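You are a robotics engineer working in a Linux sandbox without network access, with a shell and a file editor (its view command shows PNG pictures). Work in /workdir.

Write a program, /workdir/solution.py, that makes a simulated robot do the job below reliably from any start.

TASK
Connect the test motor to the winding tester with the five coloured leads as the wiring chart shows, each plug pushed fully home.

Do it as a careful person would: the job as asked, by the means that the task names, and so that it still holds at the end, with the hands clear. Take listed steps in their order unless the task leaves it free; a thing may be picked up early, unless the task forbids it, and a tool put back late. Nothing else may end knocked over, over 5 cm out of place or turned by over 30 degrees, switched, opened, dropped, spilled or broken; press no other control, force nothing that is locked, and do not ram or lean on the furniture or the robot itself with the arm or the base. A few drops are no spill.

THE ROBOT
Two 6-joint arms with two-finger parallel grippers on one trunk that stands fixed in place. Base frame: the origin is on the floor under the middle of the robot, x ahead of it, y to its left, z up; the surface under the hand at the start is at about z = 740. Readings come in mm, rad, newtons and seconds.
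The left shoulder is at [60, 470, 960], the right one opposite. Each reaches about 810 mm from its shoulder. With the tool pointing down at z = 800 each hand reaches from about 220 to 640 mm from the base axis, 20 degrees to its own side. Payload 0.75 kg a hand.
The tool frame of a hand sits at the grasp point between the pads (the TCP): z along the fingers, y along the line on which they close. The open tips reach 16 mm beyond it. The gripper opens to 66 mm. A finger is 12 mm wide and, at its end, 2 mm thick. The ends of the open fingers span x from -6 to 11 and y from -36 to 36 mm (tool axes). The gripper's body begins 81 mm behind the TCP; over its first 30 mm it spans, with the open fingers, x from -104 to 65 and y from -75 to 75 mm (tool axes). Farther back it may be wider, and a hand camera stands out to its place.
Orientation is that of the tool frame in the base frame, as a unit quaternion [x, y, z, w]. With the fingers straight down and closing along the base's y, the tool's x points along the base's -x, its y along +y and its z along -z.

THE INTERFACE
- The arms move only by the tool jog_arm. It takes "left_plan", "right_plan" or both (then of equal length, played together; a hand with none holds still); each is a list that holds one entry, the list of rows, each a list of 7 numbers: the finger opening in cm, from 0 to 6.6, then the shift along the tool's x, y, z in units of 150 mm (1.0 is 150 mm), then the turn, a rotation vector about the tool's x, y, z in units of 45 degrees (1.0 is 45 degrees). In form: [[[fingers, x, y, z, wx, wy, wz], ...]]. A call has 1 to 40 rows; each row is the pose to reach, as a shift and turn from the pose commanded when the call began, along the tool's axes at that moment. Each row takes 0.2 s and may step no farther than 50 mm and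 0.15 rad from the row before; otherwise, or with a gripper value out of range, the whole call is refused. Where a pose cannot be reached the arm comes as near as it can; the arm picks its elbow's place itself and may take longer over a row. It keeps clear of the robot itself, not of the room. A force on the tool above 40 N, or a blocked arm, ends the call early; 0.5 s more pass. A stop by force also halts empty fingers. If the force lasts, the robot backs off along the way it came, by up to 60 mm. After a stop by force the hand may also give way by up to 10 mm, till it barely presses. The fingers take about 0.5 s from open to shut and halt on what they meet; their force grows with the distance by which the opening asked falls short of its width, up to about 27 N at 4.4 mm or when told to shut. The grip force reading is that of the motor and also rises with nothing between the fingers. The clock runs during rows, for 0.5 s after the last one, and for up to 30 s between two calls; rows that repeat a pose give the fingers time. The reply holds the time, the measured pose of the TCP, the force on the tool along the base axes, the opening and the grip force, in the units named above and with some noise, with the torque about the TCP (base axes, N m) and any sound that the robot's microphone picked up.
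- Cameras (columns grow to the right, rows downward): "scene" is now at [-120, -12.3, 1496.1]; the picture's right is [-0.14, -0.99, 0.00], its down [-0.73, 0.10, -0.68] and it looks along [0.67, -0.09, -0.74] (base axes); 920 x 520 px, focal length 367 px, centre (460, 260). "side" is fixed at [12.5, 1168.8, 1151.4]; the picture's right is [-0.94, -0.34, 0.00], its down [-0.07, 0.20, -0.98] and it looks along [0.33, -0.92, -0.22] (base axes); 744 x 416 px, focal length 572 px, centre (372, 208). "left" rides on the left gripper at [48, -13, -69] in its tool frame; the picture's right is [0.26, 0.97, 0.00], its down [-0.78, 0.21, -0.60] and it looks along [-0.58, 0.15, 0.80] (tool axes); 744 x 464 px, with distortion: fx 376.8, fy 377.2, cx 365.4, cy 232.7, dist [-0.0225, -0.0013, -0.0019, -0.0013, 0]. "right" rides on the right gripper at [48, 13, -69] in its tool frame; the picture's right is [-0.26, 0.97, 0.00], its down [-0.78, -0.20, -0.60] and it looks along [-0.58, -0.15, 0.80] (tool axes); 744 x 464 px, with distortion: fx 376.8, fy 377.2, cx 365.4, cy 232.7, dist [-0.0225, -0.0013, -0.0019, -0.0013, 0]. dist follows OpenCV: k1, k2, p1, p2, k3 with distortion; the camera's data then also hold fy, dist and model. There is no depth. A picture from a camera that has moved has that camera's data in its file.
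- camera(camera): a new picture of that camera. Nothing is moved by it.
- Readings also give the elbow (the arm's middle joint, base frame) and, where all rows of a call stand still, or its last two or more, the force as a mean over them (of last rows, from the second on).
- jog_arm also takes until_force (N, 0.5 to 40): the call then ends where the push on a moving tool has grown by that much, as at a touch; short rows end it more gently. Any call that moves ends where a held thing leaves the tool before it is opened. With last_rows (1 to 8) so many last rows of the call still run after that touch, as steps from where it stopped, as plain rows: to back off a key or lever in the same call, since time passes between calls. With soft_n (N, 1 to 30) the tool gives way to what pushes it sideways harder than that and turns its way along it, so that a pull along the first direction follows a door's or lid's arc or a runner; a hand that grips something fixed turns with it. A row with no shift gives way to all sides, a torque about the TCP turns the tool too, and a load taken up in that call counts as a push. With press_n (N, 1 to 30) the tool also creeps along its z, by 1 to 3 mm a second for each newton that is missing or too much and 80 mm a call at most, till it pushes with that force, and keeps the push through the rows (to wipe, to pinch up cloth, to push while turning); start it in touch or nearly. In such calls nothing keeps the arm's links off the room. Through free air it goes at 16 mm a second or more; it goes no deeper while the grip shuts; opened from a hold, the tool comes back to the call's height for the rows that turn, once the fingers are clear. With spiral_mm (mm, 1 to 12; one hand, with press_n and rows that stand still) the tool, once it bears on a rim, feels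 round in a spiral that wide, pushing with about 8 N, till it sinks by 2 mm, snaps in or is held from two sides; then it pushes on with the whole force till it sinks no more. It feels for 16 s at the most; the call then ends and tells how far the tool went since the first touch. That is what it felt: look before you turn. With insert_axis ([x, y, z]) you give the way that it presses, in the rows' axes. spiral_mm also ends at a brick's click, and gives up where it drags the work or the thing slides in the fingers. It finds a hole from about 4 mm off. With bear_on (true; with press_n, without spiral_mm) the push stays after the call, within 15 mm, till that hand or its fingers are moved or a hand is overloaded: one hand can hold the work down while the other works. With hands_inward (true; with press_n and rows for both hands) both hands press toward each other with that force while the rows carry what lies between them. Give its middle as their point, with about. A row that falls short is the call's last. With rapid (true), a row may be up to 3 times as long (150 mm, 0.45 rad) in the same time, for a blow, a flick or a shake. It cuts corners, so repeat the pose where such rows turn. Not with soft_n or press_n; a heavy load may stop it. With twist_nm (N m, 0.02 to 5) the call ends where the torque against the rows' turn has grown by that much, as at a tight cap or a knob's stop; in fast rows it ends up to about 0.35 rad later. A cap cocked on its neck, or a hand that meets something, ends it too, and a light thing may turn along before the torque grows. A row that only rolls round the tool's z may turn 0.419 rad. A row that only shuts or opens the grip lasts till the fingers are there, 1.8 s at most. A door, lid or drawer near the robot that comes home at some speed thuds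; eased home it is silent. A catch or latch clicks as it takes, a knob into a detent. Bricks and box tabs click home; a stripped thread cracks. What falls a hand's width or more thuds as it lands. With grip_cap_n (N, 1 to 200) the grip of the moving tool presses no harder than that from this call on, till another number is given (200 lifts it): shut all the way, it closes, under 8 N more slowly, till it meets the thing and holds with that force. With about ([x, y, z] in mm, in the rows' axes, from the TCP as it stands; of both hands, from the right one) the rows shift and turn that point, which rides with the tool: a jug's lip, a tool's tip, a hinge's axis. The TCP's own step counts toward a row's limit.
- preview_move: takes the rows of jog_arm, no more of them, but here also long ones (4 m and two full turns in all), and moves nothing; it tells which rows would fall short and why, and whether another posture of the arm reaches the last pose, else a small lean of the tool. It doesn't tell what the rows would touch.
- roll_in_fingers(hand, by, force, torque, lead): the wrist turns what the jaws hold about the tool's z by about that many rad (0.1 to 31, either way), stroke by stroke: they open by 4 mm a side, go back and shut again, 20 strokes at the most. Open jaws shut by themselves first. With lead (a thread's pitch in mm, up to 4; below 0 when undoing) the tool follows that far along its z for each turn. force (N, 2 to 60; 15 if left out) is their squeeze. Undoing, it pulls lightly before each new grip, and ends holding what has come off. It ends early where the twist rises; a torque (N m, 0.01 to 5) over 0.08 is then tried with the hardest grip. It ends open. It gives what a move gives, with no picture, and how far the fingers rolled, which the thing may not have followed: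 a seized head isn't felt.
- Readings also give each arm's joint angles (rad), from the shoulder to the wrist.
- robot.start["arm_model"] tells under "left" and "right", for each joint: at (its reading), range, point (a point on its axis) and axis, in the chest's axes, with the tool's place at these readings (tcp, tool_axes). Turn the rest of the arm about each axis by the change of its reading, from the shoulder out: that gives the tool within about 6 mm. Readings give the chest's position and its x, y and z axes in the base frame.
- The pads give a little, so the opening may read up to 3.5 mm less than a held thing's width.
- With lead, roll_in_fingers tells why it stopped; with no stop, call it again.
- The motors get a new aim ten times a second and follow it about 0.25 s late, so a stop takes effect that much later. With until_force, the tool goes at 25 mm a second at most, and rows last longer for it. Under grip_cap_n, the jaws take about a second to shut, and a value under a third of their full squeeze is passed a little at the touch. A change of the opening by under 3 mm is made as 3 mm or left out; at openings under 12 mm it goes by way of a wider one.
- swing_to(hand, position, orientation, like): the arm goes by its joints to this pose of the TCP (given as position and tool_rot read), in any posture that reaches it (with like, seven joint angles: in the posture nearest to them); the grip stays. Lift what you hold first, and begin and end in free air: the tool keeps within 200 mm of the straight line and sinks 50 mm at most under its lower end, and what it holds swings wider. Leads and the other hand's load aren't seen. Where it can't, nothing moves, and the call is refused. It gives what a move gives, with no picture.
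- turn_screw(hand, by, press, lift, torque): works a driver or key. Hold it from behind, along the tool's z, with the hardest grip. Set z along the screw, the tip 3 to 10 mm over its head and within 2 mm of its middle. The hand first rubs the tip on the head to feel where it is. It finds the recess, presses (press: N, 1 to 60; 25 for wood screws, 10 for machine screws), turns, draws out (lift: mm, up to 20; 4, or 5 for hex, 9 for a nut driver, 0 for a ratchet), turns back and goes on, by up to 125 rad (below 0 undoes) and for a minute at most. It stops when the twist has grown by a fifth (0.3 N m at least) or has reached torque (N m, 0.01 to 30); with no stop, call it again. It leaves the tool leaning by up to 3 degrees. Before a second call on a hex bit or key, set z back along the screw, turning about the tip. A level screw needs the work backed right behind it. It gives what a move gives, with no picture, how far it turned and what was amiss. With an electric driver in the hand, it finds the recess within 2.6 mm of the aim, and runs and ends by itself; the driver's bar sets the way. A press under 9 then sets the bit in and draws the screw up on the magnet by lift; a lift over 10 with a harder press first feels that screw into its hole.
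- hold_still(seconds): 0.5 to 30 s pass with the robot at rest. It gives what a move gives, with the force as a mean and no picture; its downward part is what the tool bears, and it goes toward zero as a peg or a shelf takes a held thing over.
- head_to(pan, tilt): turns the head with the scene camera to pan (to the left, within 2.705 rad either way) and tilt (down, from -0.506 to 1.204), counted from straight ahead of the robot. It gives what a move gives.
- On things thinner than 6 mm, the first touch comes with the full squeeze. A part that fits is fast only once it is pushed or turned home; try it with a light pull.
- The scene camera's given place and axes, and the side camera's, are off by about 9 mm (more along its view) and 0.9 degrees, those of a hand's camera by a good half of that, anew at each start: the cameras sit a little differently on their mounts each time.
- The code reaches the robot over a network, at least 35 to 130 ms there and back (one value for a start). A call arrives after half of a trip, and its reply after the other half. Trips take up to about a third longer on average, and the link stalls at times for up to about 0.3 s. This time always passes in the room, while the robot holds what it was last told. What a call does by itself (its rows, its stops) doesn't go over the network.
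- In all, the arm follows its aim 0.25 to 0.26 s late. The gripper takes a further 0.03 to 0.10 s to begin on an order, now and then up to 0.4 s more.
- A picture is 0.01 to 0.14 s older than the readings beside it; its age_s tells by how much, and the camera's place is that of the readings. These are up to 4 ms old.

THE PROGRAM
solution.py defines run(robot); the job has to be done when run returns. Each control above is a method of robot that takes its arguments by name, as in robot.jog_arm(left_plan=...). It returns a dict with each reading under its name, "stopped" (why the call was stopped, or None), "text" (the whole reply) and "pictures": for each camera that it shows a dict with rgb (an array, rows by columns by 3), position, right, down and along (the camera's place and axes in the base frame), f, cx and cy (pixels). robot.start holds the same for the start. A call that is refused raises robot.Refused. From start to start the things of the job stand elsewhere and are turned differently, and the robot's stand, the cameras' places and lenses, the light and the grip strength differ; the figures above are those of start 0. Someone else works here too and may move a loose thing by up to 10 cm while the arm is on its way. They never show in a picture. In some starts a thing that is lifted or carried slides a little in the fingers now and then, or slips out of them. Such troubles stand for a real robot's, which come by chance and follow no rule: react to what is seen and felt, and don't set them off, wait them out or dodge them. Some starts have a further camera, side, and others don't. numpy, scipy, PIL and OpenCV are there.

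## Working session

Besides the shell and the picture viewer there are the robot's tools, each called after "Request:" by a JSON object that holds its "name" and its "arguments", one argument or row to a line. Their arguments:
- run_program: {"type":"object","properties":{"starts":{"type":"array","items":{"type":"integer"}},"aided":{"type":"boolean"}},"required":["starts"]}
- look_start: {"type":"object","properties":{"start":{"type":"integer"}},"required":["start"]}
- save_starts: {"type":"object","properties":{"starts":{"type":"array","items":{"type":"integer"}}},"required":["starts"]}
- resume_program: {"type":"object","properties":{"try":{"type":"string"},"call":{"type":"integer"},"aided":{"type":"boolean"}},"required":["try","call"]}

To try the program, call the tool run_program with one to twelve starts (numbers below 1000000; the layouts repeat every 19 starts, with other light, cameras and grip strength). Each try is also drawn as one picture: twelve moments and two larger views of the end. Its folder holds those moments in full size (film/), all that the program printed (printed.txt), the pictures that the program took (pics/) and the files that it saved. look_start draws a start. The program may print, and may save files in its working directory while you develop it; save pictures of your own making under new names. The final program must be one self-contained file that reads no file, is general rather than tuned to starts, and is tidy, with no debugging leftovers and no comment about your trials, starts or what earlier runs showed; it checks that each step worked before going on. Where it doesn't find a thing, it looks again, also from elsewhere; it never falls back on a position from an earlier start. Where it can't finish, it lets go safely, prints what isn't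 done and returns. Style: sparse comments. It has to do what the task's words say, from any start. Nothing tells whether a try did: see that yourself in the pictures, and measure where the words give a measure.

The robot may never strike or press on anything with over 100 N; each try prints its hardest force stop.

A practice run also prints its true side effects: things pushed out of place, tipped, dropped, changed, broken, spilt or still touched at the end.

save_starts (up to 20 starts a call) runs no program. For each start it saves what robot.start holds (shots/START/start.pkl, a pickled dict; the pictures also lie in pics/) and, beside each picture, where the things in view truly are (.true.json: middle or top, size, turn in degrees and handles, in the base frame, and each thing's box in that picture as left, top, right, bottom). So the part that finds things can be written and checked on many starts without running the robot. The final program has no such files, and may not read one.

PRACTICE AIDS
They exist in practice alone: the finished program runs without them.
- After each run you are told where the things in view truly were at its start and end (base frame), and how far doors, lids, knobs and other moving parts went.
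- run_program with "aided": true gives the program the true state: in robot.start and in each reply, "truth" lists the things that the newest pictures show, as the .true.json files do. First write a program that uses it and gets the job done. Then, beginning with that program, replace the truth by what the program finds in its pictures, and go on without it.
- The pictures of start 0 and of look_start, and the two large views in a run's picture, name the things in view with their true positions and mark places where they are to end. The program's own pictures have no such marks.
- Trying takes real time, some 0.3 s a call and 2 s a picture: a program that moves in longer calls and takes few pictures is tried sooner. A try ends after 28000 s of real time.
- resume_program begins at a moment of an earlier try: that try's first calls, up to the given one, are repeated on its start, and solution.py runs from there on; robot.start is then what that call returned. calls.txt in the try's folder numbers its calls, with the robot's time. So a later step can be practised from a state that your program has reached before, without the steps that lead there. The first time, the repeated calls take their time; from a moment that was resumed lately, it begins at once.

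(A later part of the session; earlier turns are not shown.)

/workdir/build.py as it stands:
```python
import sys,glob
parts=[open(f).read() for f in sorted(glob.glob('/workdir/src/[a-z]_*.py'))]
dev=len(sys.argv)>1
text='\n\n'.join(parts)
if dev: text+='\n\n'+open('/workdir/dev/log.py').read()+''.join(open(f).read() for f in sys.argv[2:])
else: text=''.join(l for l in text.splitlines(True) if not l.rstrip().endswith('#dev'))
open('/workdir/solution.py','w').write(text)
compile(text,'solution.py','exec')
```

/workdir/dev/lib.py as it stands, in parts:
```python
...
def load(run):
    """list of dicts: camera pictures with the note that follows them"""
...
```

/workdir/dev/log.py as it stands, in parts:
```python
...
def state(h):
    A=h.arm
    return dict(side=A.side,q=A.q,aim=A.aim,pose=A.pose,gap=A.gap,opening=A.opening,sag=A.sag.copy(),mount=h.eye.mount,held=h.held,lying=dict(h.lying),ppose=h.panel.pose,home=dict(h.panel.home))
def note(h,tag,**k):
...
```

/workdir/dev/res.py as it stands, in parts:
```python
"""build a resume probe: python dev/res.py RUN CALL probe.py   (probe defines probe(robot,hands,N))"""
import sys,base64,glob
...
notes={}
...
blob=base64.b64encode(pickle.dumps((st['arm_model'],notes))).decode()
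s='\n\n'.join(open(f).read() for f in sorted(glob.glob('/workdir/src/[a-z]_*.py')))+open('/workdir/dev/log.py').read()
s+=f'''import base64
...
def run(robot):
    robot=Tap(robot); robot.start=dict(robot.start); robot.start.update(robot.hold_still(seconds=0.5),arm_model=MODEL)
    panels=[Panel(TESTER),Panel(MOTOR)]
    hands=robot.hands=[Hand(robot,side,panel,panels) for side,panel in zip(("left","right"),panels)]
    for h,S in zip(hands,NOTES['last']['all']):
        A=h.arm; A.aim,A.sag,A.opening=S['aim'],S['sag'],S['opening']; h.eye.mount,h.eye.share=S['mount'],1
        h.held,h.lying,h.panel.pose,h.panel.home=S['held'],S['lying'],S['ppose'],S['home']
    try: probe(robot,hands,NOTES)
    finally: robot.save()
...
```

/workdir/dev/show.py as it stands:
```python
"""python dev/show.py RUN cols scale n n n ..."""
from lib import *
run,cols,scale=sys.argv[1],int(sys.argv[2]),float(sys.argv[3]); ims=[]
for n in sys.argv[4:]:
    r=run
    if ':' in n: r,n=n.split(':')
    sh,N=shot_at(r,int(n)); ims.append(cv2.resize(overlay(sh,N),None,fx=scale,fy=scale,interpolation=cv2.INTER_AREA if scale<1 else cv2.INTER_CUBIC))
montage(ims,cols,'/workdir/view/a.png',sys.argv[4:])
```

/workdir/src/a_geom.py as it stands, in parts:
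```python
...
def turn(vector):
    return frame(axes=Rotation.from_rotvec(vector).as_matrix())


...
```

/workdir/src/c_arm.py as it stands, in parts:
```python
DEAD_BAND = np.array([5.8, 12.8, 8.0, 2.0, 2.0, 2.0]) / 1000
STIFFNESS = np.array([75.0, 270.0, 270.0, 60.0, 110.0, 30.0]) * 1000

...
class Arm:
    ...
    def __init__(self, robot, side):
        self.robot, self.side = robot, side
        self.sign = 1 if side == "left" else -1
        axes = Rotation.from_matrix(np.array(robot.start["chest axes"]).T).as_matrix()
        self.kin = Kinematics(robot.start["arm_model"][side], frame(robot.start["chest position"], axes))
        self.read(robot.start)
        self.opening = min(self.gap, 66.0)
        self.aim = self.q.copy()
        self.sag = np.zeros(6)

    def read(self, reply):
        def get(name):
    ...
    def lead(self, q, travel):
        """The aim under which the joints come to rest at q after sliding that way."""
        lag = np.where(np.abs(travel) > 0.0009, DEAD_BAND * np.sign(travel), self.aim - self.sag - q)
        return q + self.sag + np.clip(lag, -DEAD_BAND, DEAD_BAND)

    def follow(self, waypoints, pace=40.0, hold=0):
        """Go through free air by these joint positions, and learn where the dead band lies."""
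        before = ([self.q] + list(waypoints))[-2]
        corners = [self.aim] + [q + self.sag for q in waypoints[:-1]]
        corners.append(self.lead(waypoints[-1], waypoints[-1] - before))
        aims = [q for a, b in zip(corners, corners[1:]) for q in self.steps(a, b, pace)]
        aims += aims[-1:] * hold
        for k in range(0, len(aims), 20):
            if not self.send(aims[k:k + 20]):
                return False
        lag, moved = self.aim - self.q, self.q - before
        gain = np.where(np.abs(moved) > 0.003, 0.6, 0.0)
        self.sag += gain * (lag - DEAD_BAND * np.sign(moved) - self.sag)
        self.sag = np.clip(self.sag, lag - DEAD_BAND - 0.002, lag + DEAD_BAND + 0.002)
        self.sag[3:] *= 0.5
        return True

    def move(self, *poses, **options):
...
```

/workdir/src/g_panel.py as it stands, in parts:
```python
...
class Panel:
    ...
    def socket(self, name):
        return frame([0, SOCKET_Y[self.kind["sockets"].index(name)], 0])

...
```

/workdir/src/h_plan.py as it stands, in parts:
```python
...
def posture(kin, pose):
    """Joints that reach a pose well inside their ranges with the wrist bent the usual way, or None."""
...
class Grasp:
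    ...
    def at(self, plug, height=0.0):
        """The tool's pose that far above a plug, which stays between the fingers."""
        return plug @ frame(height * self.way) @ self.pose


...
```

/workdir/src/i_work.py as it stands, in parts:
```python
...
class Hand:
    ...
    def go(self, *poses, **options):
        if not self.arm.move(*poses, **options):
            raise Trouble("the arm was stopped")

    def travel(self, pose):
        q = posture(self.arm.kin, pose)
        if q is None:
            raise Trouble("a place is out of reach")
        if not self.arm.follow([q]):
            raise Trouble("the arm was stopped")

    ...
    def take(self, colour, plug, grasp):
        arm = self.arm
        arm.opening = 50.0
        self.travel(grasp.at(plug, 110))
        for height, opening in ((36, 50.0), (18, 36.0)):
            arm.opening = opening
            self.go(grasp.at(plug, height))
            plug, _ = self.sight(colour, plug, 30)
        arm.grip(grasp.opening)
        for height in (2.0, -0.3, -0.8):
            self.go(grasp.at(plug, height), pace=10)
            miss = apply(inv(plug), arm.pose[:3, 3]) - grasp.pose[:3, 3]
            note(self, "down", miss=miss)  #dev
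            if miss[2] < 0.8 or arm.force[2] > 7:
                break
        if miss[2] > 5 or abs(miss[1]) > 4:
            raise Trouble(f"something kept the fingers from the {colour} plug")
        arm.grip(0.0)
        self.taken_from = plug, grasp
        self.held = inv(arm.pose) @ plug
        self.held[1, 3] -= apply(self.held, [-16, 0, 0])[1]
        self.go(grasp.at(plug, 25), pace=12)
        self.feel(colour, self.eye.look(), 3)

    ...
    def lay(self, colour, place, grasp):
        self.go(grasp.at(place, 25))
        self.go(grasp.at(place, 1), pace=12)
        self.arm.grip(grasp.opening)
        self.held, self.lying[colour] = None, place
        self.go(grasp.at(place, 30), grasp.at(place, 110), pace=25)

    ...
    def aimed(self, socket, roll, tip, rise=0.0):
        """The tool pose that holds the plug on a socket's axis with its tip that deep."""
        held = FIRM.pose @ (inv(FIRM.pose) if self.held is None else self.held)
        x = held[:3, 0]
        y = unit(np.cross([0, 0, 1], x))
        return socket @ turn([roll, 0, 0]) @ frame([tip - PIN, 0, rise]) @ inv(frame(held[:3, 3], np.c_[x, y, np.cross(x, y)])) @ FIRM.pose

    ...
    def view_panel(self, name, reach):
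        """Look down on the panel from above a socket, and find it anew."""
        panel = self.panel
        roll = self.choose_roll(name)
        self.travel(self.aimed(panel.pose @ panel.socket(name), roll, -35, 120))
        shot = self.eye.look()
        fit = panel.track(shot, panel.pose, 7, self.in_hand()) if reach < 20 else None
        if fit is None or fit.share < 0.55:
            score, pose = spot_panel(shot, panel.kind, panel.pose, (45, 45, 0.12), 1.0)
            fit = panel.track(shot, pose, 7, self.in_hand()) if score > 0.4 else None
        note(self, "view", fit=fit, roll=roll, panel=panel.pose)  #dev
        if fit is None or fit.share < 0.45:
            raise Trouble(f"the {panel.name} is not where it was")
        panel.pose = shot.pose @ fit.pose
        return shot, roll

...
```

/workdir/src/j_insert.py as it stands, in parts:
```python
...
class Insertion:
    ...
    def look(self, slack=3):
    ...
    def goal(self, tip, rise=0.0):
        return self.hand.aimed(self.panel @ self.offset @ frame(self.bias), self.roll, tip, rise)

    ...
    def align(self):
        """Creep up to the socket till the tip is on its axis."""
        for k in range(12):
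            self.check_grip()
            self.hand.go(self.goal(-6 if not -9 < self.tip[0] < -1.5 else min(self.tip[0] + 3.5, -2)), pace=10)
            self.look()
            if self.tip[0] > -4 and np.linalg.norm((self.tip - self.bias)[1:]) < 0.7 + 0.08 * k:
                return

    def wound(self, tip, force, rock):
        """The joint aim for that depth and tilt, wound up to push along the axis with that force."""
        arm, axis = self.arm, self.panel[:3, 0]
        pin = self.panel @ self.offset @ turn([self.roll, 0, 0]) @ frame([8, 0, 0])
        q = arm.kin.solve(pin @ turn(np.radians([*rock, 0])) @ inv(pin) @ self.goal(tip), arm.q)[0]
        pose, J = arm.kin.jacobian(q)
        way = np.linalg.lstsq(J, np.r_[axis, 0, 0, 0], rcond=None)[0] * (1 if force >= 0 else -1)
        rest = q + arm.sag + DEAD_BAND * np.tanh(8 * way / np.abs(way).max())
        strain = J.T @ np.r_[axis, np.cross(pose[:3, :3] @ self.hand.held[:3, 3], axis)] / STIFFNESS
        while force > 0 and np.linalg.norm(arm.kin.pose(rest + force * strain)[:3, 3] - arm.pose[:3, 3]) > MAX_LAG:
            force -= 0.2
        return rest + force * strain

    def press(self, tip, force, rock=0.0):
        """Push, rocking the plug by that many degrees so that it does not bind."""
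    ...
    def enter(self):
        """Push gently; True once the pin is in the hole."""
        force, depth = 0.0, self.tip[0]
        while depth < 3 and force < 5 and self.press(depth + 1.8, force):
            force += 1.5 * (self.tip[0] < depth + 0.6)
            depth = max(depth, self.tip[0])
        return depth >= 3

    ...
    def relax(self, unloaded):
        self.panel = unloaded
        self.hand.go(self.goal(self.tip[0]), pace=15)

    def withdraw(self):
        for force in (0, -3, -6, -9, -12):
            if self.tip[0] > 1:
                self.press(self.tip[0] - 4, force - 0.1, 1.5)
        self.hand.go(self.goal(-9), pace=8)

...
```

View /workdir/view/a.png

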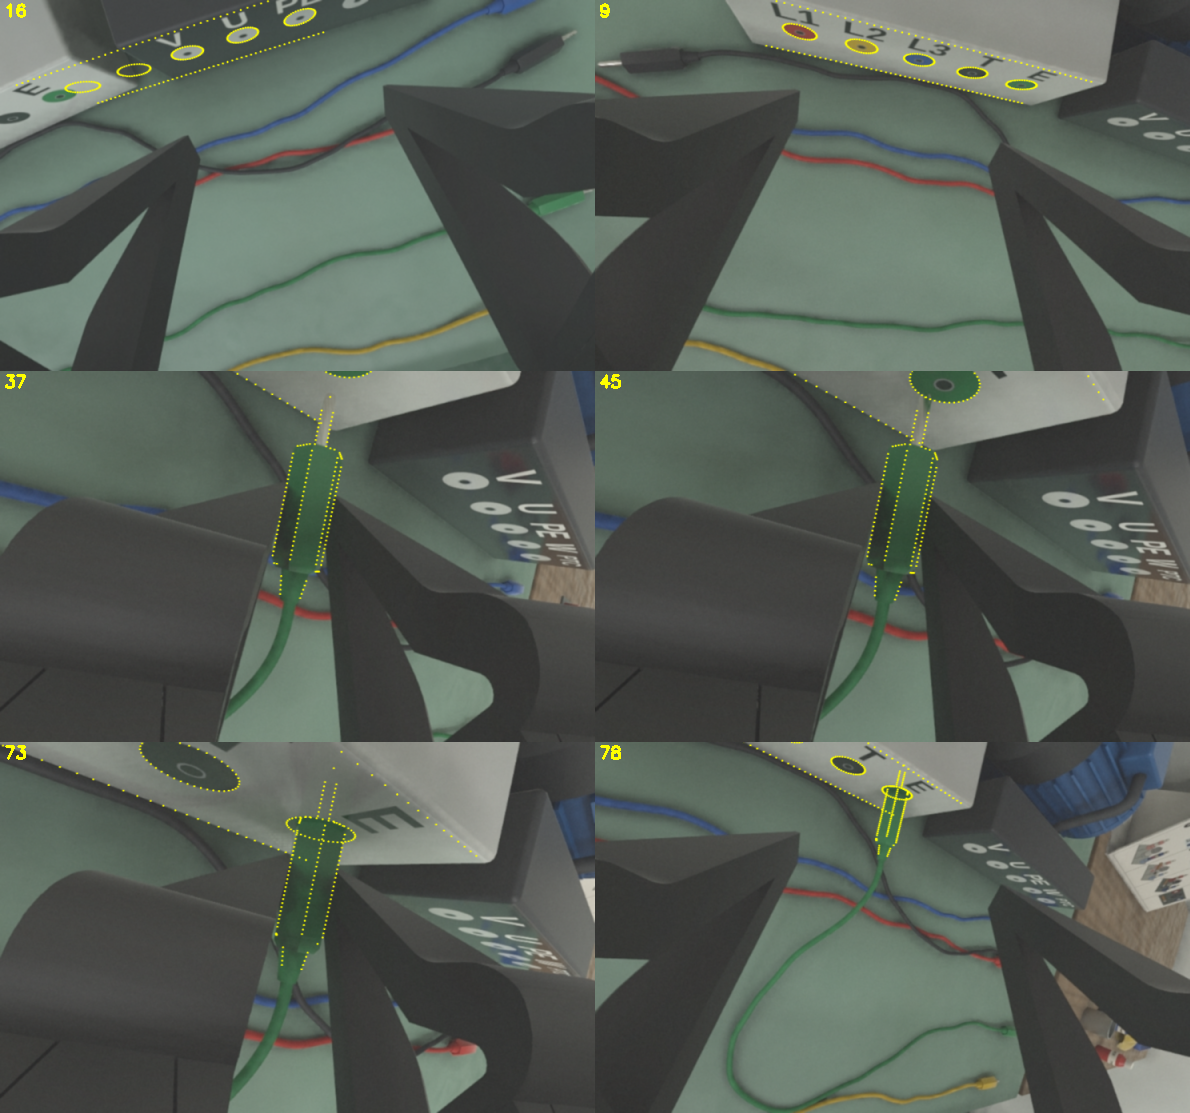

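```bash
cd /workdir
cat > dev/a3.py <<'EOF'
from lib import *
np.set_printoptions(precision=1,suppress=True,linewidth=200)
st,L=pickle.load(open(f'/workdir/runs/{sys.argv[1]}/log.pkl','rb'))
prev=None
for e in L:
    if e[0]=='jog_arm': last=e
    if e[0]=='note' and e[2]=='aim' and int(sys.argv[2])<=e[1]<=int(sys.argv[3]):
        v=e[3]
        if prev is not None: print(e[1],len(list(last[2].values())[0][0]),v['tip'],'dq',(v['q']-prev['q'])*1000,'lag',(v['aim']-v['q'])*1000,'sag',v['sag'][:3]*1000)
        else: print(v['q'])
        prev=v
EOF
cd dev; python a3.py 021_start13 79 168;  python a3.py 021_start16 33 54
```

```text
[ 0.9  0.8  1.2 -0.5  0.5 -1.7]
83 2 [-9.9 -3.7 -1.9] dq [   1.   157.2 -155.9   21.    -3.7  -24. ] lag [ 10.2  -5.3 -33.    7.1   8.7  -5.5] sag [  2.4 -19.8 -23. ]
85 1 [-5.   0.7  1.7] dq [  0.8  19.4 -47.7   0.3  23.2  -3.8] lag [  9.1  -8.4 -22.1  -9.4   0.2   9.9] sag [  2.4 -20.7 -17.7]
87 2 [-1.6 -0.2  0.8] dq [ -6.1   7.8 -13.3  12.4   4.2 -14.7] lag [ -3.4  -6.2 -29.7   6.4   7.9  -7.6] sag [  2.4 -19.6 -20.1]
89 1 [-3.1  1.8  0.2] dq [  2.1   4.4 -10.5   5.7   9.9  -7.1] lag [  7.7  -6.8 -26.5  -0.    5.    0. ] sag [  2.4 -19.6 -19.1]
91 2 [-2.2 -1.  -1.7] dq [ -3.4   1.1  -0.6  18.7   8.4 -18.1] lag [ -4.7 -35.4  -9.5  -3.   -2.2   0.9] sag [  1.7 -20.6 -19.1]
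93 1 [-1.6  2.8  2.8] dq [ -1.   -0.7 -12.9  17.1   1.3 -21. ] lag [ -5.4 -34.8 -16.9  -0.1  -3.6  -0.5] sag [  1.7 -20.6 -13. ]
95 2 [-3.9  0.2 -3.7] dq [-1.4 -0.4 17.6  4.3 -9.4 -4.9] lag [ -5.2 -35.8 -10.7  -0.7   3.8   0.1] sag [  1.7 -21.  -16.4]
97 2 [-1.7  0.7  2. ] dq [  3.   -0.7 -11.8 -25.5  13.   23.7] lag [  6.2 -34.9 -17.5   1.5  -3.1   0.3] sag [  0.9 -21.  -12.3]
99 2 [-1.1 -0.  -0.3] dq [ -5.2  -1.2   5.9  21.8  -9.  -16.5] lag [ -3.9 -33.6  -5.2   2.5   0.5  -6.1] sag [  1.5 -21.  -12.8]
101 2 [ 0.2 -1.1 -0.2] dq [ -0.1   3.2  -5.  -10.2   5.3   5.2] lag [ -3.   -5.8 -25.4  -4.2   3.4   3.9] sag [  1.5 -21.  -12.8]
103 2 [ 0.4 -0.3 -0. ] dq [  0.1   5.3 -14.6  10.3  12.9 -10.2] lag [ -7.8  -7.4 -20.3   7.9  -6.2 -13.1] sag [  1.5 -21.  -12.8]
105 2 [ 0.5 -0.2 -0.1] dq [-0.5  0.5 -1.3  3.4  1.5 -7.3] lag [-17.7  -8.  -19.5  -4.1  -9.1  -0.5] sag [  1.5 -21.  -12.8]
107 2 [ 0.5 -0.1 -0.2] dq [-1.1  0.5 -0.9  6.9 -1.6 -3.8] lag [-28.3  -9.4 -19.7  -8.   -7.9  -2.5] sag [  1.5 -21.  -12.8]
109 2 [ 0.6  0.  -0.3] dq [ 0.6  0.3 -0.1 -4.1 -0.3  3.8] lag [-39.7  -9.3 -21.6  -7.   -8.2  -6.2] sag [  1.5 -21.  -12.8]
112 2 [-9.9 -0.5 -3.6] dq [ 15.4 -17.4  48.  -34.1 -20.6  40.3] lag [  5.7 -45.3   6.3 -10.6 -11.7  14.7] sag [ -0.2 -30.5  -3.7]
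114 2 [-6.5  0.   0.2] dq [  3.3  -1.2   2.3 -51.  -10.4  51.4] lag [  4.4 -14.5 -17.7   0.   -1.8   1. ] sag [ -0.9 -29.3  -7.7]
116 2 [-2.3 -2.2  1.6] dq [-11.8   0.8 -12.5  41.5   8.6 -42.3] lag [ -4.6 -10.3 -22.9   0.6   2.   -6.8] sag [  0.4 -25.1 -12.9]
118 1 [-1.7  0.5  2.8] dq [ -3.3   7.  -23.6  41.2  16.5 -51.3] lag [ -6.1  -9.1 -18.4  -0.4  -3.8  -0.7] sag [ -0.  -23.2 -11.4]
120 1 [-0.6  2.   3.4] dq [-2.8  0.5 -1.2  9.4 -9.5 -7.2] lag [ -6.6  -8.1 -17.2  12.2   4.6 -14.3] sag [ -0.  -22.9 -11.4]
122 2 [-7.6 -1.  -5.3] dq [ 5.4 -1.  22.9 -2.7  1.9  4.9] lag [  6.2 -42.2  -5.3   1.    3.2   0. ] sag [  0.2 -27.4 -12.6]
124 2 [-5.8 -0.6 -1.7] dq [  0.9  -0.8  -5.8 -11.7   2.3  10.7] lag [  4.7 -40.7 -22.6  -7.2  -0.2   6.4] sag [  0.2 -27.4 -13.8]
126 2 [-0.7  0.8  4.1] dq [ -2.6   2.6 -18.9  -7.2   5.7   3.5] lag [ -5.3 -11.2 -17.   -3.2  -0.2   3.5] sag [  0.2 -26.  -10.9]
128 2 [-6.8 -0.1 -2.8] dq [ 5.8  0.1 18.4 -6.2 -5.  10.9] lag [  5.4 -44.8   1.    1.9  -6.2  -2. ] sag [ -0.2 -30.   -8.5]
130 2 [-3.4 -1.9 -1.8] dq [-5.4 -0.6 -2.7  6.1  0.2 -8.7] lag [ -5.4 -15.1 -24.3   2.3   2.8  -3.4] sag [  0.2 -29.9 -14.3]
132 1 [-0.7  1.1  5.1] dq [ -0.3   1.7 -24.9   5.   15.2  -4.2] lag [ -5.1 -13.4 -12.9  -1.4  -7.3  -0.3] sag [  0.2 -28.2  -8.7]
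134 2 [-6.6  0.4 -1. ] dq [ 4.4 -1.6 17.7 10.2 -5.2 -8.1] lag [  4.3 -46.1   8.   -1.  -13.3  -0.4] sag [ -0.8 -31.3  -2. ]
136 2 [-3.3 -1.6 -0.6] dq [ -5.1  -2.6   7.3  -4.9 -10.2   0.4] lag [ -5.6 -12.7 -23.9  -2.8   1.3  -0.8] sag [ -0.2 -27.5 -19.9]
138 2 [-0.6  2.2  6.8] dq [ -0.9   2.4 -28.4  11.6  17.5 -12.4] lag [ -7.   -8.  -21.7   3.5  -2.6  -4.7] sag [ -0.2 -27.5 -19.9]
140 2 [-0.5  2.6  6.1] dq [ -3.1   1.1  -2.5  19.7  -0.6 -18.9] lag [-10.2  -3.9 -32.4   2.8   5.1  -8.2] sag [ -0.2 -27.5 -19.9]
142 2 [-0.5  2.9  5.9] dq [ 1.2  4.2 -9.2  0.4  8.9 -0.2] lag [-21.7  -8.7 -23.2  -4.3  -5.2  -3.8] sag [ -0.2 -27.5 -19.9]
144 2 [-0.5  3.3  5.7] dq [-0.7  1.  -1.5  5.1 -1.  -3.5] lag [-32.2  -9.7 -23.9  -9.   -4.3  -3.9] sag [ -0.2 -27.5 -19.9]
146 2 [-0.5  3.3  5.7] dq [ 1.   1.7 -3.1 -3.6  3.5  2.2] lag [-43.8 -11.7 -22.   -9.5  -8.   -3.7] sag [ -0.2 -27.5 -19.9]
149 3 [-9.7  1.3  2.5] dq [ 11.3 -20.4  53.1 -29.5 -24.4  32.1] lag [  4.4 -39.2  -6.3  -1.1  -4.6   3.7] sag [ -0.9 -26.9 -15.6]
151 2 [-5.3 -0.   4.2] dq [  0.6   2.5  -3.5 -40.9  -1.9  45.8] lag [  5.3  -8.6 -23.9  -4.   -2.6   1.3] sag [ -0.9 -23.4 -15.8]
153 2 [-0.5 -0.6  3.1] dq [ -6.8  11.7 -21.7  14.4  10.4 -22.8] lag [ -7.5  -9.3 -22.   11.3   0.2 -12.8] sag [ -1.4 -22.6 -14.7]
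155 2 [-5.6 -0.5 -1.3] dq [  1.   -0.1   7.9  24.4   1.8 -21.4] lag [  6.9 -43.8   3.1  -1.5  -8.6   2.4] sag [ -0.9 -29.   -6.9]
157 2 [-1.2 -2.9 -0.9] dq [ -8.2  -0.8   0.5   7.1  -4.8 -12.1] lag [ -4.8 -14.4 -24.6   6.6   5.6  -8.1] sag [  0.3 -29.  -14.6]
159 2 [-7.2 -0.2  2.3] dq [ 9.1 -7.9  3.3  2.6  9.  -0.4] lag [  3.9 -40.8  -4.9   8.   -1.9  -6.6] sag [ -1.  -28.4 -13.6]
161 2 [-2.4 -0.4  6.2] dq [ -3.4   0.5  -7.3 -13.1  -4.9  17. ] lag [ -5.8  -7.3 -23.1  -2.2  -1.4   0.4] sag [ -0.4 -22.1 -14.5]
163 1 [-0.5 -1.4  1.9] dq [-2.4  9.  -6.6 -0.4  2.3 -4.2] lag [ -3.3  -5.8 -24.6  -6.    2.8   4.6] sag [ -0.4 -20.  -15.7]
165 2 [-6.4  0.6 -1.2] dq [ 13.9   0.9  13.2 -40.   -5.   41.3] lag [  5.3 -40.8   1.9  -8.2  -7.6  13.2] sag [ -0.4 -26.   -8.1]
167 2 [-2.3 -1.3  1.2] dq [ -8.5  -0.2  -9.5  17.7   6.1 -17.1] lag [ -6.1 -40.7 -11.6   1.6  -9.3  -1.4] sag [ -0.3 -26.   -5.4]
[ 1.   0.9  1.1 -0.7  0.5 -1.4]
37 2 [-11.8   0.1  -2.5] dq [   1.2  178.3 -212.9   39.9   33.4  -31. ] lag [  0.4 -10.1 -19.8   5.   -2.5  -7.9] sag [ -3.1 -20.8 -13.1]
39 2 [-2.6  2.3 -0.6] dq [-13.8  12.3 -28.1  14.5   6.8 -18.5] lag [ -1.6 -11.5 -15.2  -9.4   1.6   4.7] sag [  1.3 -22.9  -9.6]
41 1 [-1.6  0.6 -1.3] dq [  0.1  12.5 -22.5  10.3   8.3 -13.9] lag [ -1.6 -13.9 -14.9  -1.2   1.9  -4.9] sag [  1.3 -25.2  -8. ]
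43 1 [-2.7 -0.5  0.7] dq [  4.   -0.9  -3.9 -12.5  11.3   0.7] lag [  6.1 -13.  -13.9  -4.8  -5.3   9.1] sag [  0.7 -25.2  -6.7]
45 1 [-3.8  2.1 -4.9] dq [  1.5   1.6  17.3 -21.9 -13.6  28.8] lag [  4.6 -12.6 -13.7   5.3   5.4  -2.4] sag [  0.7 -25.2 -15.7]
47 2 [-0.8  2.7 -2.8] dq [ -6.   -0.9  -9.5  25.3   7.2 -19.7] lag [ -1.8 -11.7 -30.7  -1.3   3.8  -3.4] sag [  2.7 -25.2 -20.7]
49 2 [-8.  -1.2  1.8] dq [ 15.5 -11.2  15.7 -40.1   0.3  37.4] lag [  5.1 -34.6 -16.7   3.4   1.8  -1.1] sag [  0.7 -23.2 -23.1]
51 2 [-3.1 -0.2  5. ] dq [ -5.2   1.3 -11.9   5.3   2.    0.4] lag [ -5.6  -2.9 -31.9   8.8   3.8 -10.6] sag [  0.4 -17.7 -23.6]
53 1 [-1.6 -0.7  0.5] dq [ -2.8  14.9 -18.   12.2   4.   -8.5] lag [ -6.5  -7.8 -26.4  15.2   0.2 -26. ] sag [  0.4 -19.4 -20.5]
```

```bash
cd /workdir
python - <<'EOF'
s=open('src/c_arm.py').read()
s=s.replace('''        self.sag = np.zeros(6)

''','''        self.band = np.array([SAG - DEAD_BAND, SAG + DEAD_BAND])

    @property
    def sag(self):
        return self.band.mean(0)

''')
s=s.replace('STIFFNESS = ','SAG = np.array([0, -17.0, -9.0, 0, 0, 0]) / 1000\nSTIFFNESS = ',1)
s=s.replace('''        lag = np.where(np.abs(travel) > 0.0009, DEAD_BAND * np.sign(travel), self.aim - self.sag - q)
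        return q + self.sag + np.clip(lag, -DEAD_BAND, DEAD_BAND)
''','''        return q + np.clip(np.where(np.abs(travel) > 0.0009, np.sign(travel), self.aim - q), *self.band)

    def learn(self, moved):
        """Update the lags at which each joint slides backward and forward."""
        lag = self.aim - self.q
        slid = np.array([moved < -0.003, moved > 0.003])
        change = np.where(slid, 0.5 * (lag - self.band), 0)
        change += np.array([np.minimum(lag + 0.002 - self.band[0], 0), np.maximum(lag - 0.002 - self.band[1], 0)]) * np.where(slid, 0.3, 1)
        self.band += (change + change[::-1] * (np.abs(moved) > 0.08)) * [1, 1, 1, 0.2, 0.2, 0.2]
        half = np.clip((self.band[1] - self.band[0]) / 2, 0.6 * DEAD_BAND, [1.7, 1.7, 1.7, 1, 1, 1] * DEAD_BAND)
        self.band = self.sag + np.array([-half, half])
''')
s=s.replace('''        lag, moved = self.aim - self.q, self.q - before
        gain = np.where(np.abs(moved) > 0.003, 0.6, 0.0)
        self.sag += gain * (lag - DEAD_BAND * np.sign(moved) - self.sag)
        self.sag = np.clip(self.sag, lag - DEAD_BAND - 0.002, lag + DEAD_BAND + 0.002)
        self.sag[3:] *= 0.5
        return True
''','''        if free:
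            self.learn(self.q - before)
        return True
''')
s=s.replace('''    def follow(self, waypoints, pace=40.0, hold=0):
        """Go through free air by these joint positions, and learn where the dead band lies."""''','''    def follow(self, waypoints, pace=40.0, free=True):
        """Go by these joint positions; free tells that nothing is touched at the end."""''')
s=s.replace('''        aims += aims[-1:] * hold
''','')
open('src/c_arm.py','w').write(s)

s=open('src/j_insert.py').read()
s=s.replace('''        rest = q + arm.sag + DEAD_BAND * np.tanh(8 * way / np.abs(way).max())''','''        rest = q + arm.sag + (arm.band[1] - arm.sag) * np.tanh(8 * way / np.abs(way).max())''')
s=s.replace('''            self.hand.go(self.goal(-6 if not -9 < self.tip[0] < -1.5 else min(self.tip[0] + 3.5, -2)), pace=10)
            self.look()
            if self.tip[0] > -4 and np.linalg.norm((self.tip - self.bias)[1:]) < 0.7 + 0.08 * k:
                return
''','''            self.hand.go(self.goal(-10 if self.tip[0] > -3 else -6.5 if self.tip[0] < -8 else min(self.tip[0] + 3.2, -1.5)), pace=10)
            self.look()
            if self.tip[0] > -4.5 and self.off_axis() < 1 + 0.08 * k:
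                return

    def off_axis(self):
        return np.linalg.norm((self.tip - self.bias)[1:])
''')
s=s.replace('''        while depth < 3 and force < 5 and self.press(depth + 1.8, force):
''','''        while depth < 3 and force < 7 and self.press(depth + 1.8, force, float(force > 2)):
            if self.tip[0] < 1 and self.off_axis() > 2.8:
                return False
''')
s=s.replace('''self.hand.go(self.goal(self.tip[0]), pace=15)''','''self.hand.go(self.goal(self.tip[0]), pace=15, free=False)''')
s=s.replace('''        self.hand.go(self.goal(-9), pace=8)''','''        self.hand.go(self.goal(-10), pace=8)''')
open('src/j_insert.py','w').write(s)

s=open('src/i_work.py').read()
s=s.replace('''            self.go(grasp.at(plug, height), pace=10)
''','''            self.go(grasp.at(plug, height), pace=10, free=height > 0)
''')
s=s.replace('''self.go(grasp.at(place, 1), pace=12)''','''self.go(grasp.at(place, 1), pace=12, free=False)''')
s=s.replace('''        self.travel(self.aimed(panel.pose @ panel.socket(name), roll, -35, 120))
''','''        above = self.aimed(panel.pose @ panel.socket(name), roll, -35, 120)
        poses = [above @ turn([0, tilt, 0]) for tilt in (0.26, 0.18, 0.1)]
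        self.travel(next((pose for pose in poses if posture(self.arm.kin, pose) is not None), above))
''')
open('src/i_work.py','w').write(s)
s=open('dev/log.py').read().replace("sag=A.sag.copy()","sag=A.sag.copy(),band=A.band.copy()")
open('dev/log.py','w').write(s)
s=open('dev/res.py').read().replace("A.aim,A.sag,A.opening=S['aim'],S['sag'],S['opening']","A.aim,A.band,A.opening=S['aim'],S['band'],S['opening']")
open('dev/res.py','w').write(s)
EOF
cat > dev/brief.py <<'EOF'
"""one line per job"""
import sys,re,glob
def vec(l): return re.sub(r'\s+',' ',l[l.index('['):l.index(']')+1]).replace('[ ','[').replace(' ]',']')
for pat in sys.argv[1:]:
  for run in sorted(glob.glob(f'/workdir/runs/{pat}*'),key=lambda s:int(s.split('start')[-1])):
    print('==',run.split('/')[-1]); line=''; F=None; first=False; n=0; outs=[]
    for l in open(run+'/notes.txt'):
        w=l.split(); tag=w[2] if w[1] in 'lr' else '!!'
        if tag=='job':
            if line: print(line)
            line=f'{w[0]} {w[1]} {w[3]}>{w[4]}'; F=None; n=0; continue
        if tag in('survey','view','sight'):
            if tag=='sight' and 'None' in l: line+=' MISS@'+w[0]
            if tag=='view' and ('None' in l or float(w[3].split('/')[0])<0.55): line+=' VIEW'+w[3]+'@'+w[0]
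            continue
        if tag=='ground':
            r=[float(x) for x in re.findall(r'\d+\.?\d*',vec(l))]
            if min(r)<16: line+=' room'+vec(l)
            first=True
        elif tag=='shift': line+=' shift@'+w[0]; first=False
        elif tag=='down': pass
        elif tag=='feel':
            if first:
                v=[float(x) for x in re.findall(r'-?\d+\.?\d*',l[l.index('['):])]; first=False
                if abs(v[0])>3 or abs(v[2])>2.5 or abs(v[4])>5: line+=' held x%.1f z%.1f p%.0f g%.1f'%(v[0],v[2],v[4],v[6])
        elif tag=='aim': n+=1
        elif tag=='press':
            f=float(w[4])
            if F is None or (F!=0 and f==0): line+=f' |{n}'; n=0
            F=f; lag=float(w[6]); 
            if line.endswith('SNAP'): line+=' F%.0f lag%.0f n%d'%(F,lag,n)
        elif tag=='check': line+=' '+(w[3][:3] if len(line.split(' out'))>1 or F is None else '')+' out'+w[6]+('' if float(w[4].split('/')[0])>0.4 and float(w[8])>0.6 else '(%s %s)'%(w[4],w[8]))
        elif tag=='!!': line+=' SNAP' if 'snap None' in l else ' <%s@%s>'%(' '.join(w[2:12]),w[0])
        else: line+=' <'+l.strip()+'>'
    print(line); print(open(run+'/printed.txt').read()[-200:].strip().split('\n')[-1])
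EOF
cat > dev/x1.py <<'EOF'
def pick(jobs):
    far=[j for j in jobs if j.name in('E','V','T','U')]
    for j in far: j.failures=3
    return far
EOF
python build.py dev dev/x1.py
```

```text
(no output)
```

Request:
{"name": "run_program", "arguments": {
  "starts": [16,13]
}}

```text
start 16: the program ran to its end; ended at 255 s after 225 calls; force stops 0; side effects: none; picture: runs/022_start16/film.png
truly, at the start (base frame, mm): red test lead middle [459.0, -29.0, 743.0]; red plug middle [471.0, 291.0, 747.0], turned -1.0 degrees; red plug middle [456.0, -350.0, 747.0], turned 2.0 degrees; yellow test lead middle [279.0, -80.0, 743.0]; yellow plug middle [278.0, 240.0, 747.0], turned 0.0 degrees; yellow plug middle [280.0, -401.0, 747.0], turned 0.0 degrees; blue test lead middle [484.0, -112.0, 743.0]; blue plug middle [446.0, 206.0, 747.0], turned 6.0 degrees; blue plug middle [525.0, -430.0, 747.0], turned 7.0 degrees; black test lead middle [491.0, -123.0, 745.0]; black plug middle [490.0, 181.0, 747.0], turned 22.0 degrees; black plug middle [480.0, -431.0, 747.0], turned 13.0 degrees; green test lead middle [340.0, -105.0, 743.0]; green plug middle [320.0, 215.0, 747.0], turned 4.0 degrees; green plug middle [360.0, -424.0, 747.0], turned 4.0 degrees; winding tester middle [621.0, 10.0, 802.0], turned -84.0 degrees
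truly, at the end (base frame, mm): red test lead middle [424.0, -11.0, 749.0]; red plug middle [471.0, 288.0, 747.0], turned 1.0 degrees; red plug middle [529.0, -214.0, 782.0], turned 90.0 degrees; yellow test lead middle [311.0, -44.0, 750.0]; yellow plug middle [279.0, 236.0, 747.0], turned -1.0 degrees; yellow plug middle [529.0, -174.0, 782.0], turned 89.0 degrees; blue test lead middle [484.0, -112.0, 743.0]; blue plug middle [446.0, 206.0, 747.0], turned 6.0 degrees; blue plug middle [525.0, -430.0, 747.0], turned 7.0 degrees; black test lead middle [493.0, -124.0, 743.0]; black plug middle [490.0, 181.0, 747.0], turned 23.0 degrees; black plug middle [480.0, -434.0, 747.0], turned 13.0 degrees; green test lead middle [338.0, -165.0, 748.0]; green plug middle [529.0, -79.0, 782.0], turned -85.0 degrees; green plug middle [364.0, -427.0, 747.0], turned 15.0 degrees; thumb nut middle [355.0, 400.0, 747.0], turned -90.0 degrees
T: a place is out of reach
T: a place is out of reach

start 13: the program ran to its end; ended at 253 s after 215 calls; force stops 0; side effects: none; picture: runs/022_start13/film.png
truly, at the start (base frame, mm): red test lead middle [381.0, 83.0, 744.0]; red plug middle [372.0, 403.0, 747.0], turned 0.0 degrees; red plug middle [392.0, -237.0, 747.0], turned 2.0 degrees; yellow test lead middle [269.0, 78.0, 743.0]; yellow plug middle [272.0, 399.0, 747.0], turned -1.0 degrees; yellow plug middle [266.0, -242.0, 747.0], turned -1.0 degrees; blue test lead middle [369.0, 203.0, 743.0]; blue plug middle [421.0, 518.0, 747.0], turned -11.0 degrees; blue plug middle [311.0, -112.0, 747.0], turned -11.0 degrees; black test lead middle [485.0, 113.0, 743.0]; black plug middle [477.0, 433.0, 747.0], turned 1.0 degrees; black plug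 middle [493.0, -208.0, 747.0], turned 1.0 degrees; green test lead middle [347.0, 167.0, 743.0]; green plug middle [326.0, 483.0, 747.0], turned 5.0 degrees; green plug middle [364.0, -149.0, 747.0], turned 0.0 degrees; test motor middle [635.0, -61.0, 810.0], turned -95.0 degrees
truly, at the end (base frame, mm): red test lead middle [387.0, 106.0, 756.0]; red plug middle [355.0, 398.0, 747.0], turned -180.0 degrees; red plug middle [534.0, -12.0, 782.0], turned 85.0 degrees; yellow test lead middle [304.0, 140.0, 749.0]; yellow plug middle [274.0, 404.0, 747.0], turned -10.0 degrees; yellow plug middle [538.0, 27.0, 782.0], turned 85.0 degrees; blue test lead middle [368.0, 203.0, 743.0]; blue plug middle [421.0, 518.0, 747.0], turned -11.0 degrees; blue plug middle [311.0, -112.0, 747.0], turned -11.0 degrees; black test lead middle [469.0, 60.0, 751.0]; black plug middle [546.0, 186.0, 782.0], turned -85.0 degrees; black plug middle [475.0, -206.0, 747.0], turned 159.0 degrees; green test lead middle [384.0, 115.0, 752.0]; green plug middle [550.0, 146.0, 782.0], turned -85.0 degrees; green plug middle [365.0, -142.0, 747.0], turned 2.0 degrees; varnish pot middle [390.0, -575.0, 767.0], turned -90.0 degrees
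```

```bash
cd /workdir; python dev/brief.py 022; grep -n "black" runs/022_start16/notes.txt | cut -c1-160 | head -20; grep -A12 "job black" runs/022_start16/notes.txt | cut -c1-160 | head -40; cd dev; python a3.py 022_start13 0 300 | head -0; grep " aim \| job" ../runs/022_start1[36]/notes.txt | awk -F: '{print $2}' | tr -s ' ' | cut -d' ' -f1,4- | paste -sd' ' | sed 's/ [0-9]* [01]\.[0-9]*\/[0-9]* / /g' | fold -w 3000
```

```text
== 022_start13
17 l black>T |5 SNAP F7 lag28 n6  out-1.86
63 l green>E |5 SNAP F9 lag35 n10  out-1.95
117 r yellow>V |4 SNAP F9 lag54 n7  out0.06
163 r red>U |5 SNAP F9 lag48 n6  out0.65 bla out0.13 gre out-1.86 yel out0.28 red out0.70

== 022_start16
17 r red>U room[9.5 22.] shift@19 room[9.5 22.] shift@35 room[9.5 22.] |8 SNAP F9 lag26 n7  out0.38
104 l green>E |7 SNAP F13 lag72 n10  out-1.90
161 l black>T <161 l trouble a place is out of reach>
164 r yellow>V |7 SNAP F7 lag24 n6  out1.09
216 l black>T <216 l trouble a place is out of reach> gre out-1.76 red out0.18 yel out1.43
T: a place is out of reach
4:5 l survey black score 0.67 plug [385. 604. 747.] -162
9:7 l survey black score 0.92 plug [474. 182. 747.] 114
15:12 r survey black score 0.90 plug [ 499. -447.  747.] -78
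20:14 r survey black score 0.90 plug [ 502. -446.  747.] -78
150:161 l job black T {'L3'}
203:216 l job black T {'L3'}
161 l job black T {'L3'}
161 l trouble a place is out of reach
164 r job yellow V set()
166 r sight yellow score 1.00 plug [ 297. -413.  747.] -90 0.81/117
166 r ground [22. 22.] gap_to 147.16
169 r sight yellow score 1.00 plug [ 289. -408.  747.] -89 0.97/142
171 r sight yellow score 0.96 plug [ 284. -407.  745.] -88 0.94/138
173 r down [-2.3  3.5  2.6] F [-2. -2.  1.]
174 r down [-2.6  2.6 -0.1] F [1. 1. 3.]
177 r feel yellow 0.95/106 [ 1.9  0.2 -0.1] [4. 0. 1.] gap 14.4
180 r view 0.86/199 roll -0.00 panel [ 541. -239.  782.] 1
180 r feel yellow 0.87/97 [ 1.9  0.1 -1.3] [3. 3. 1.] gap 14.4
182 r feel yellow 0.86/96 [ 1.9  0.1 -1.1] [3. 3. 1.] gap 14.4
--
216 l job black T {'L3'}
216 l trouble a place is out of reach
221 l view 0.87/238 roll -0.17 panel [530.   5. 774.] 8
221 l check green 0.70/103 out -1.76 tint 1.00
224 r view 0.78/176 roll -0.17 panel [ 542. -239.  782.] 1
224 r check red 0.73/108 out 0.18 tint 1.00
224 r check yellow 0.72/76 out 1.43 tint 1.00
17 black T set() [-14.8 0.5 46.9] T [-10.5 1.4 -0.3] T [-6.4 -0.4 0.4] T [-3.1 -0.5 1.7] T [-2.3 0.5 -0. ] T [-0.1 2.2 -1.4] T [-0. 1.6 -1.4] T [ 2.5 0.2 -0.1] T [4.1 0.1 0.2] T [11.6 0. 0. ] T [13.5 -0.1 -0.5] T [18.8 -0.2 -0.3] T 63 green E set() [-14.7 0. 47.7] E [-9.7 -1.7 0.4] E [-6.7 -1.8 -0.1] E [-3.1 2.4 0.2] E [-2.5 0. 0.5] E [-1.6 0.1 0.7] E [-0.4 -0.6 0.3] E [ 0.3 -0.9 0.7] E [ 1. 0. -0.2] E [ 1.8 -0.2 -0.1] E [ 1.8 -0.2 -0.1] E [ 3.5 -0. -0.4] E [ 9.5 0. -0.4] E [12.4 -0. -0.7] E [13.5 -0. -0.8] E [19.1 -0.1 -0.1] E 117 yellow V {'U'} [-17.5 -23. 40.1] V [-9.1 -2.7 -0.8] V [-7.5 1.5 0.9] V [-2.9 0. 0.2] V [ 0.3 -0. 0.9] V [0.3 0.6 0.6] V [0.3 0.6 0.6] V [ 4.8 1.1 -1.6] V [11.1 0.8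 -1. ] V [12.7 0.8 -1. ] V [13.6 0.9 -1.2] V [17.9 0.3 -0. ] V 163 red U set() [-16.5 -9.9 44.1] U [-11.1 -1. 0.1] U [-7. 0.6 -0.1] U [-4. -0.3 -1.3] U [-2. -0.1 -1.1] U [-0.3 -0. -0.7] U [ 1.8 0.6 -0.9] U [ 3.4 0.2 -1. ] U [10.9 0.2 -0.5] U [12.5 0.3 -0.7] U [13.1 0.3 -0.6] U [17.4 0.3 -0.4] U 17 red U set() [-19.7 4.6 45.4] U [-9.1 1.3 1.7] U [-6.6 0.5 -1. ] U [-1.6 2.4 -0.7] U [-9.6 -1.4 -3.8] U [-6.8 2. -0.5] U [-5.2 2.7 -0.9] U [-2.8 1.1 -0.3] U [-0.5 -1.1 -0.3] U [ 1.6 -0.4 -0.3] U [ 2.1 -0.1 -0.4] U [ 3.6 0. -0.7] U [10.4 -0.1 -0.3] U [12.6 -0. -0. ] U [13.9 -0. 0.1] U [17.3 0. 0.3] U 104 green E {'T'} [-17.7 24.9 36.7] E [-10. 0.9 -2.2] E [-4. 3.1 -1.1] E [-1.1 -1.7 1.6] E [-10.4 -1.5 -4.1] E [-6.7 1.4 -2. ] E [-3.2 -0.6 0.6] E [-0.1 -0.3 0.8] E [ 1.1 -1.1 -0.2] E [ 1.2 -1.2 -0.6] E [ 2.9 -0.8 -1.1] E [ 3. -0.7 -1.1] E [ 6.4 -1.4 -1.9] E [11. -0.4 -0.7] E [12.6 -0.4 -0.5] E [12.9 -1.1 0.2] E [13.6 -0.7 -0.2] E [18.3 1.1 2.4] E 161 black T {'L3'} 164 yellow V set() [-18.8 -2. 43.2] V [-8.3 -1.5 2.5] V [-5.6 1.2 0.1] V [-2. 2. 1.5] V [-10.5 -1.6 -5.2] V [-4.5 1. 0.6] V [-2.4 0.6 -0.2] V [-1. 1.1 -0.4] V [-0.8 1.2 -0.5] V [-0.9 1.2 -0.6] V [ 5.2 0.2 -0.9] V [10.6 0.1 0. ] V [12.3 0.3 -0.5] V [16.3 0.5 -0.5] V [17.2 0.4 -1. ] V 216 black T {'L3'}
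```

View /workdir/runs/022_start13/film.png

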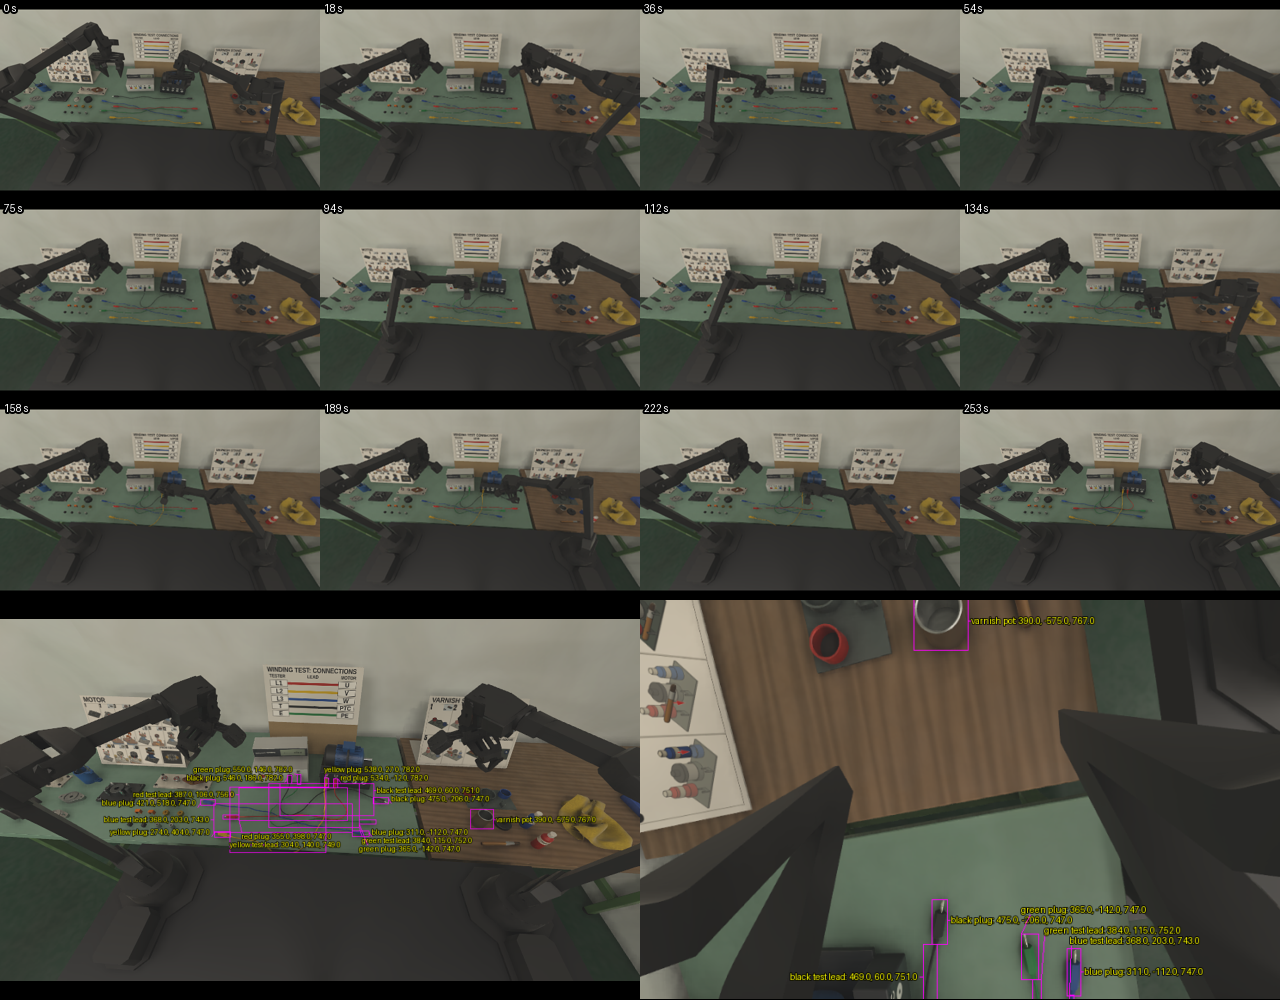

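```bash
cd /workdir/dev && grep "^\(19\|2[0-9]\|3[0-9]\|4[0-9]\|5[0-9]\) " ../runs/022_start16/notes.txt | cut -c1-140; python show.py 022_start16 2 0.8 19 24 35 51
```

```text
19 r sight red score 1.00 plug [ 472. -364.  747.] -90 0.83/120
19 r ground [ 9.5 22. ] gap_to 9.90
19 r shift plug [ 463. -359.  748.] -87 place [ 442. -361.  748.] -90 grasp [-17.  -2.  14.] 0
22 r sight red score 0.99 plug [ 463. -359.  748.] -87 0.78/114
24 r sight red score 1.00 plug [ 459. -359.  748.] -87 0.85/125
26 r down [ 0.6 -0.7 -0.5] F [-3. -0.  1.]
29 r feel red 0.74/65 [0.4 0.4 1.7] [-23. -27.  -5.] gap 12.7
35 r sight red score 1.00 plug [ 442. -361.  748.] -90 0.83/122
35 r ground [ 9.5 22. ] gap_to 21.11
35 r shift plug [ 446. -360.  748.] -91 place [ 426. -359.  748.] -90 grasp [-17.  -2.  14.] 0
38 r sight red score 1.00 plug [ 446. -360.  748.] -91 0.77/113
40 r sight red score 1.00 plug [ 441. -361.  747.] -92 0.90/133
42 r down [-0.7 -0.4  2.4] F [-1.  1.  2.]
43 r down [ 0.1 -1.4 -0.6] F [0. 1. 1.]
46 r feel red 0.76/85 [-1.1  0.1  3.2] [  1. -27.   0.] gap 14.4
52 r sight red score 1.00 plug [ 426. -359.  748.] -90 0.83/122
52 r ground [ 9.5 22. ] gap_to 41.07
55 r sight red score 1.00 plug [ 428. -359.  747.] -90 0.90/132
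57 r sight red score 1.00 plug [ 424. -358.  747.] -90 0.84/123
59 r down [0.2 1.6 1.2] F [-3. -1.  0.]Traceback (most recent call last):
  File "/workdir/dev/show.py", line 7, in <module>
    sh,N=shot_at(r,int(n)); ims.append(cv2.resize(overlay(sh,N),None,fx=scale,fy=scale,interpolation=cv2.INTER_AREA if scale<1 else cv2.INTER_CUBIC))
         ~~~~~~~^^^^^^^^^^
  File "/workdir/dev/lib.py", line 64, in shot_at
    cams=[e for e in L if e[0]=='camera']; k=[e[1] for e in cams].index(n); cam=cams[k][2]['camera']
                                             ~~~~~~~~~~~~~~~~~~~~~~~~~~^^^
ValueError: 51 is not in list
```

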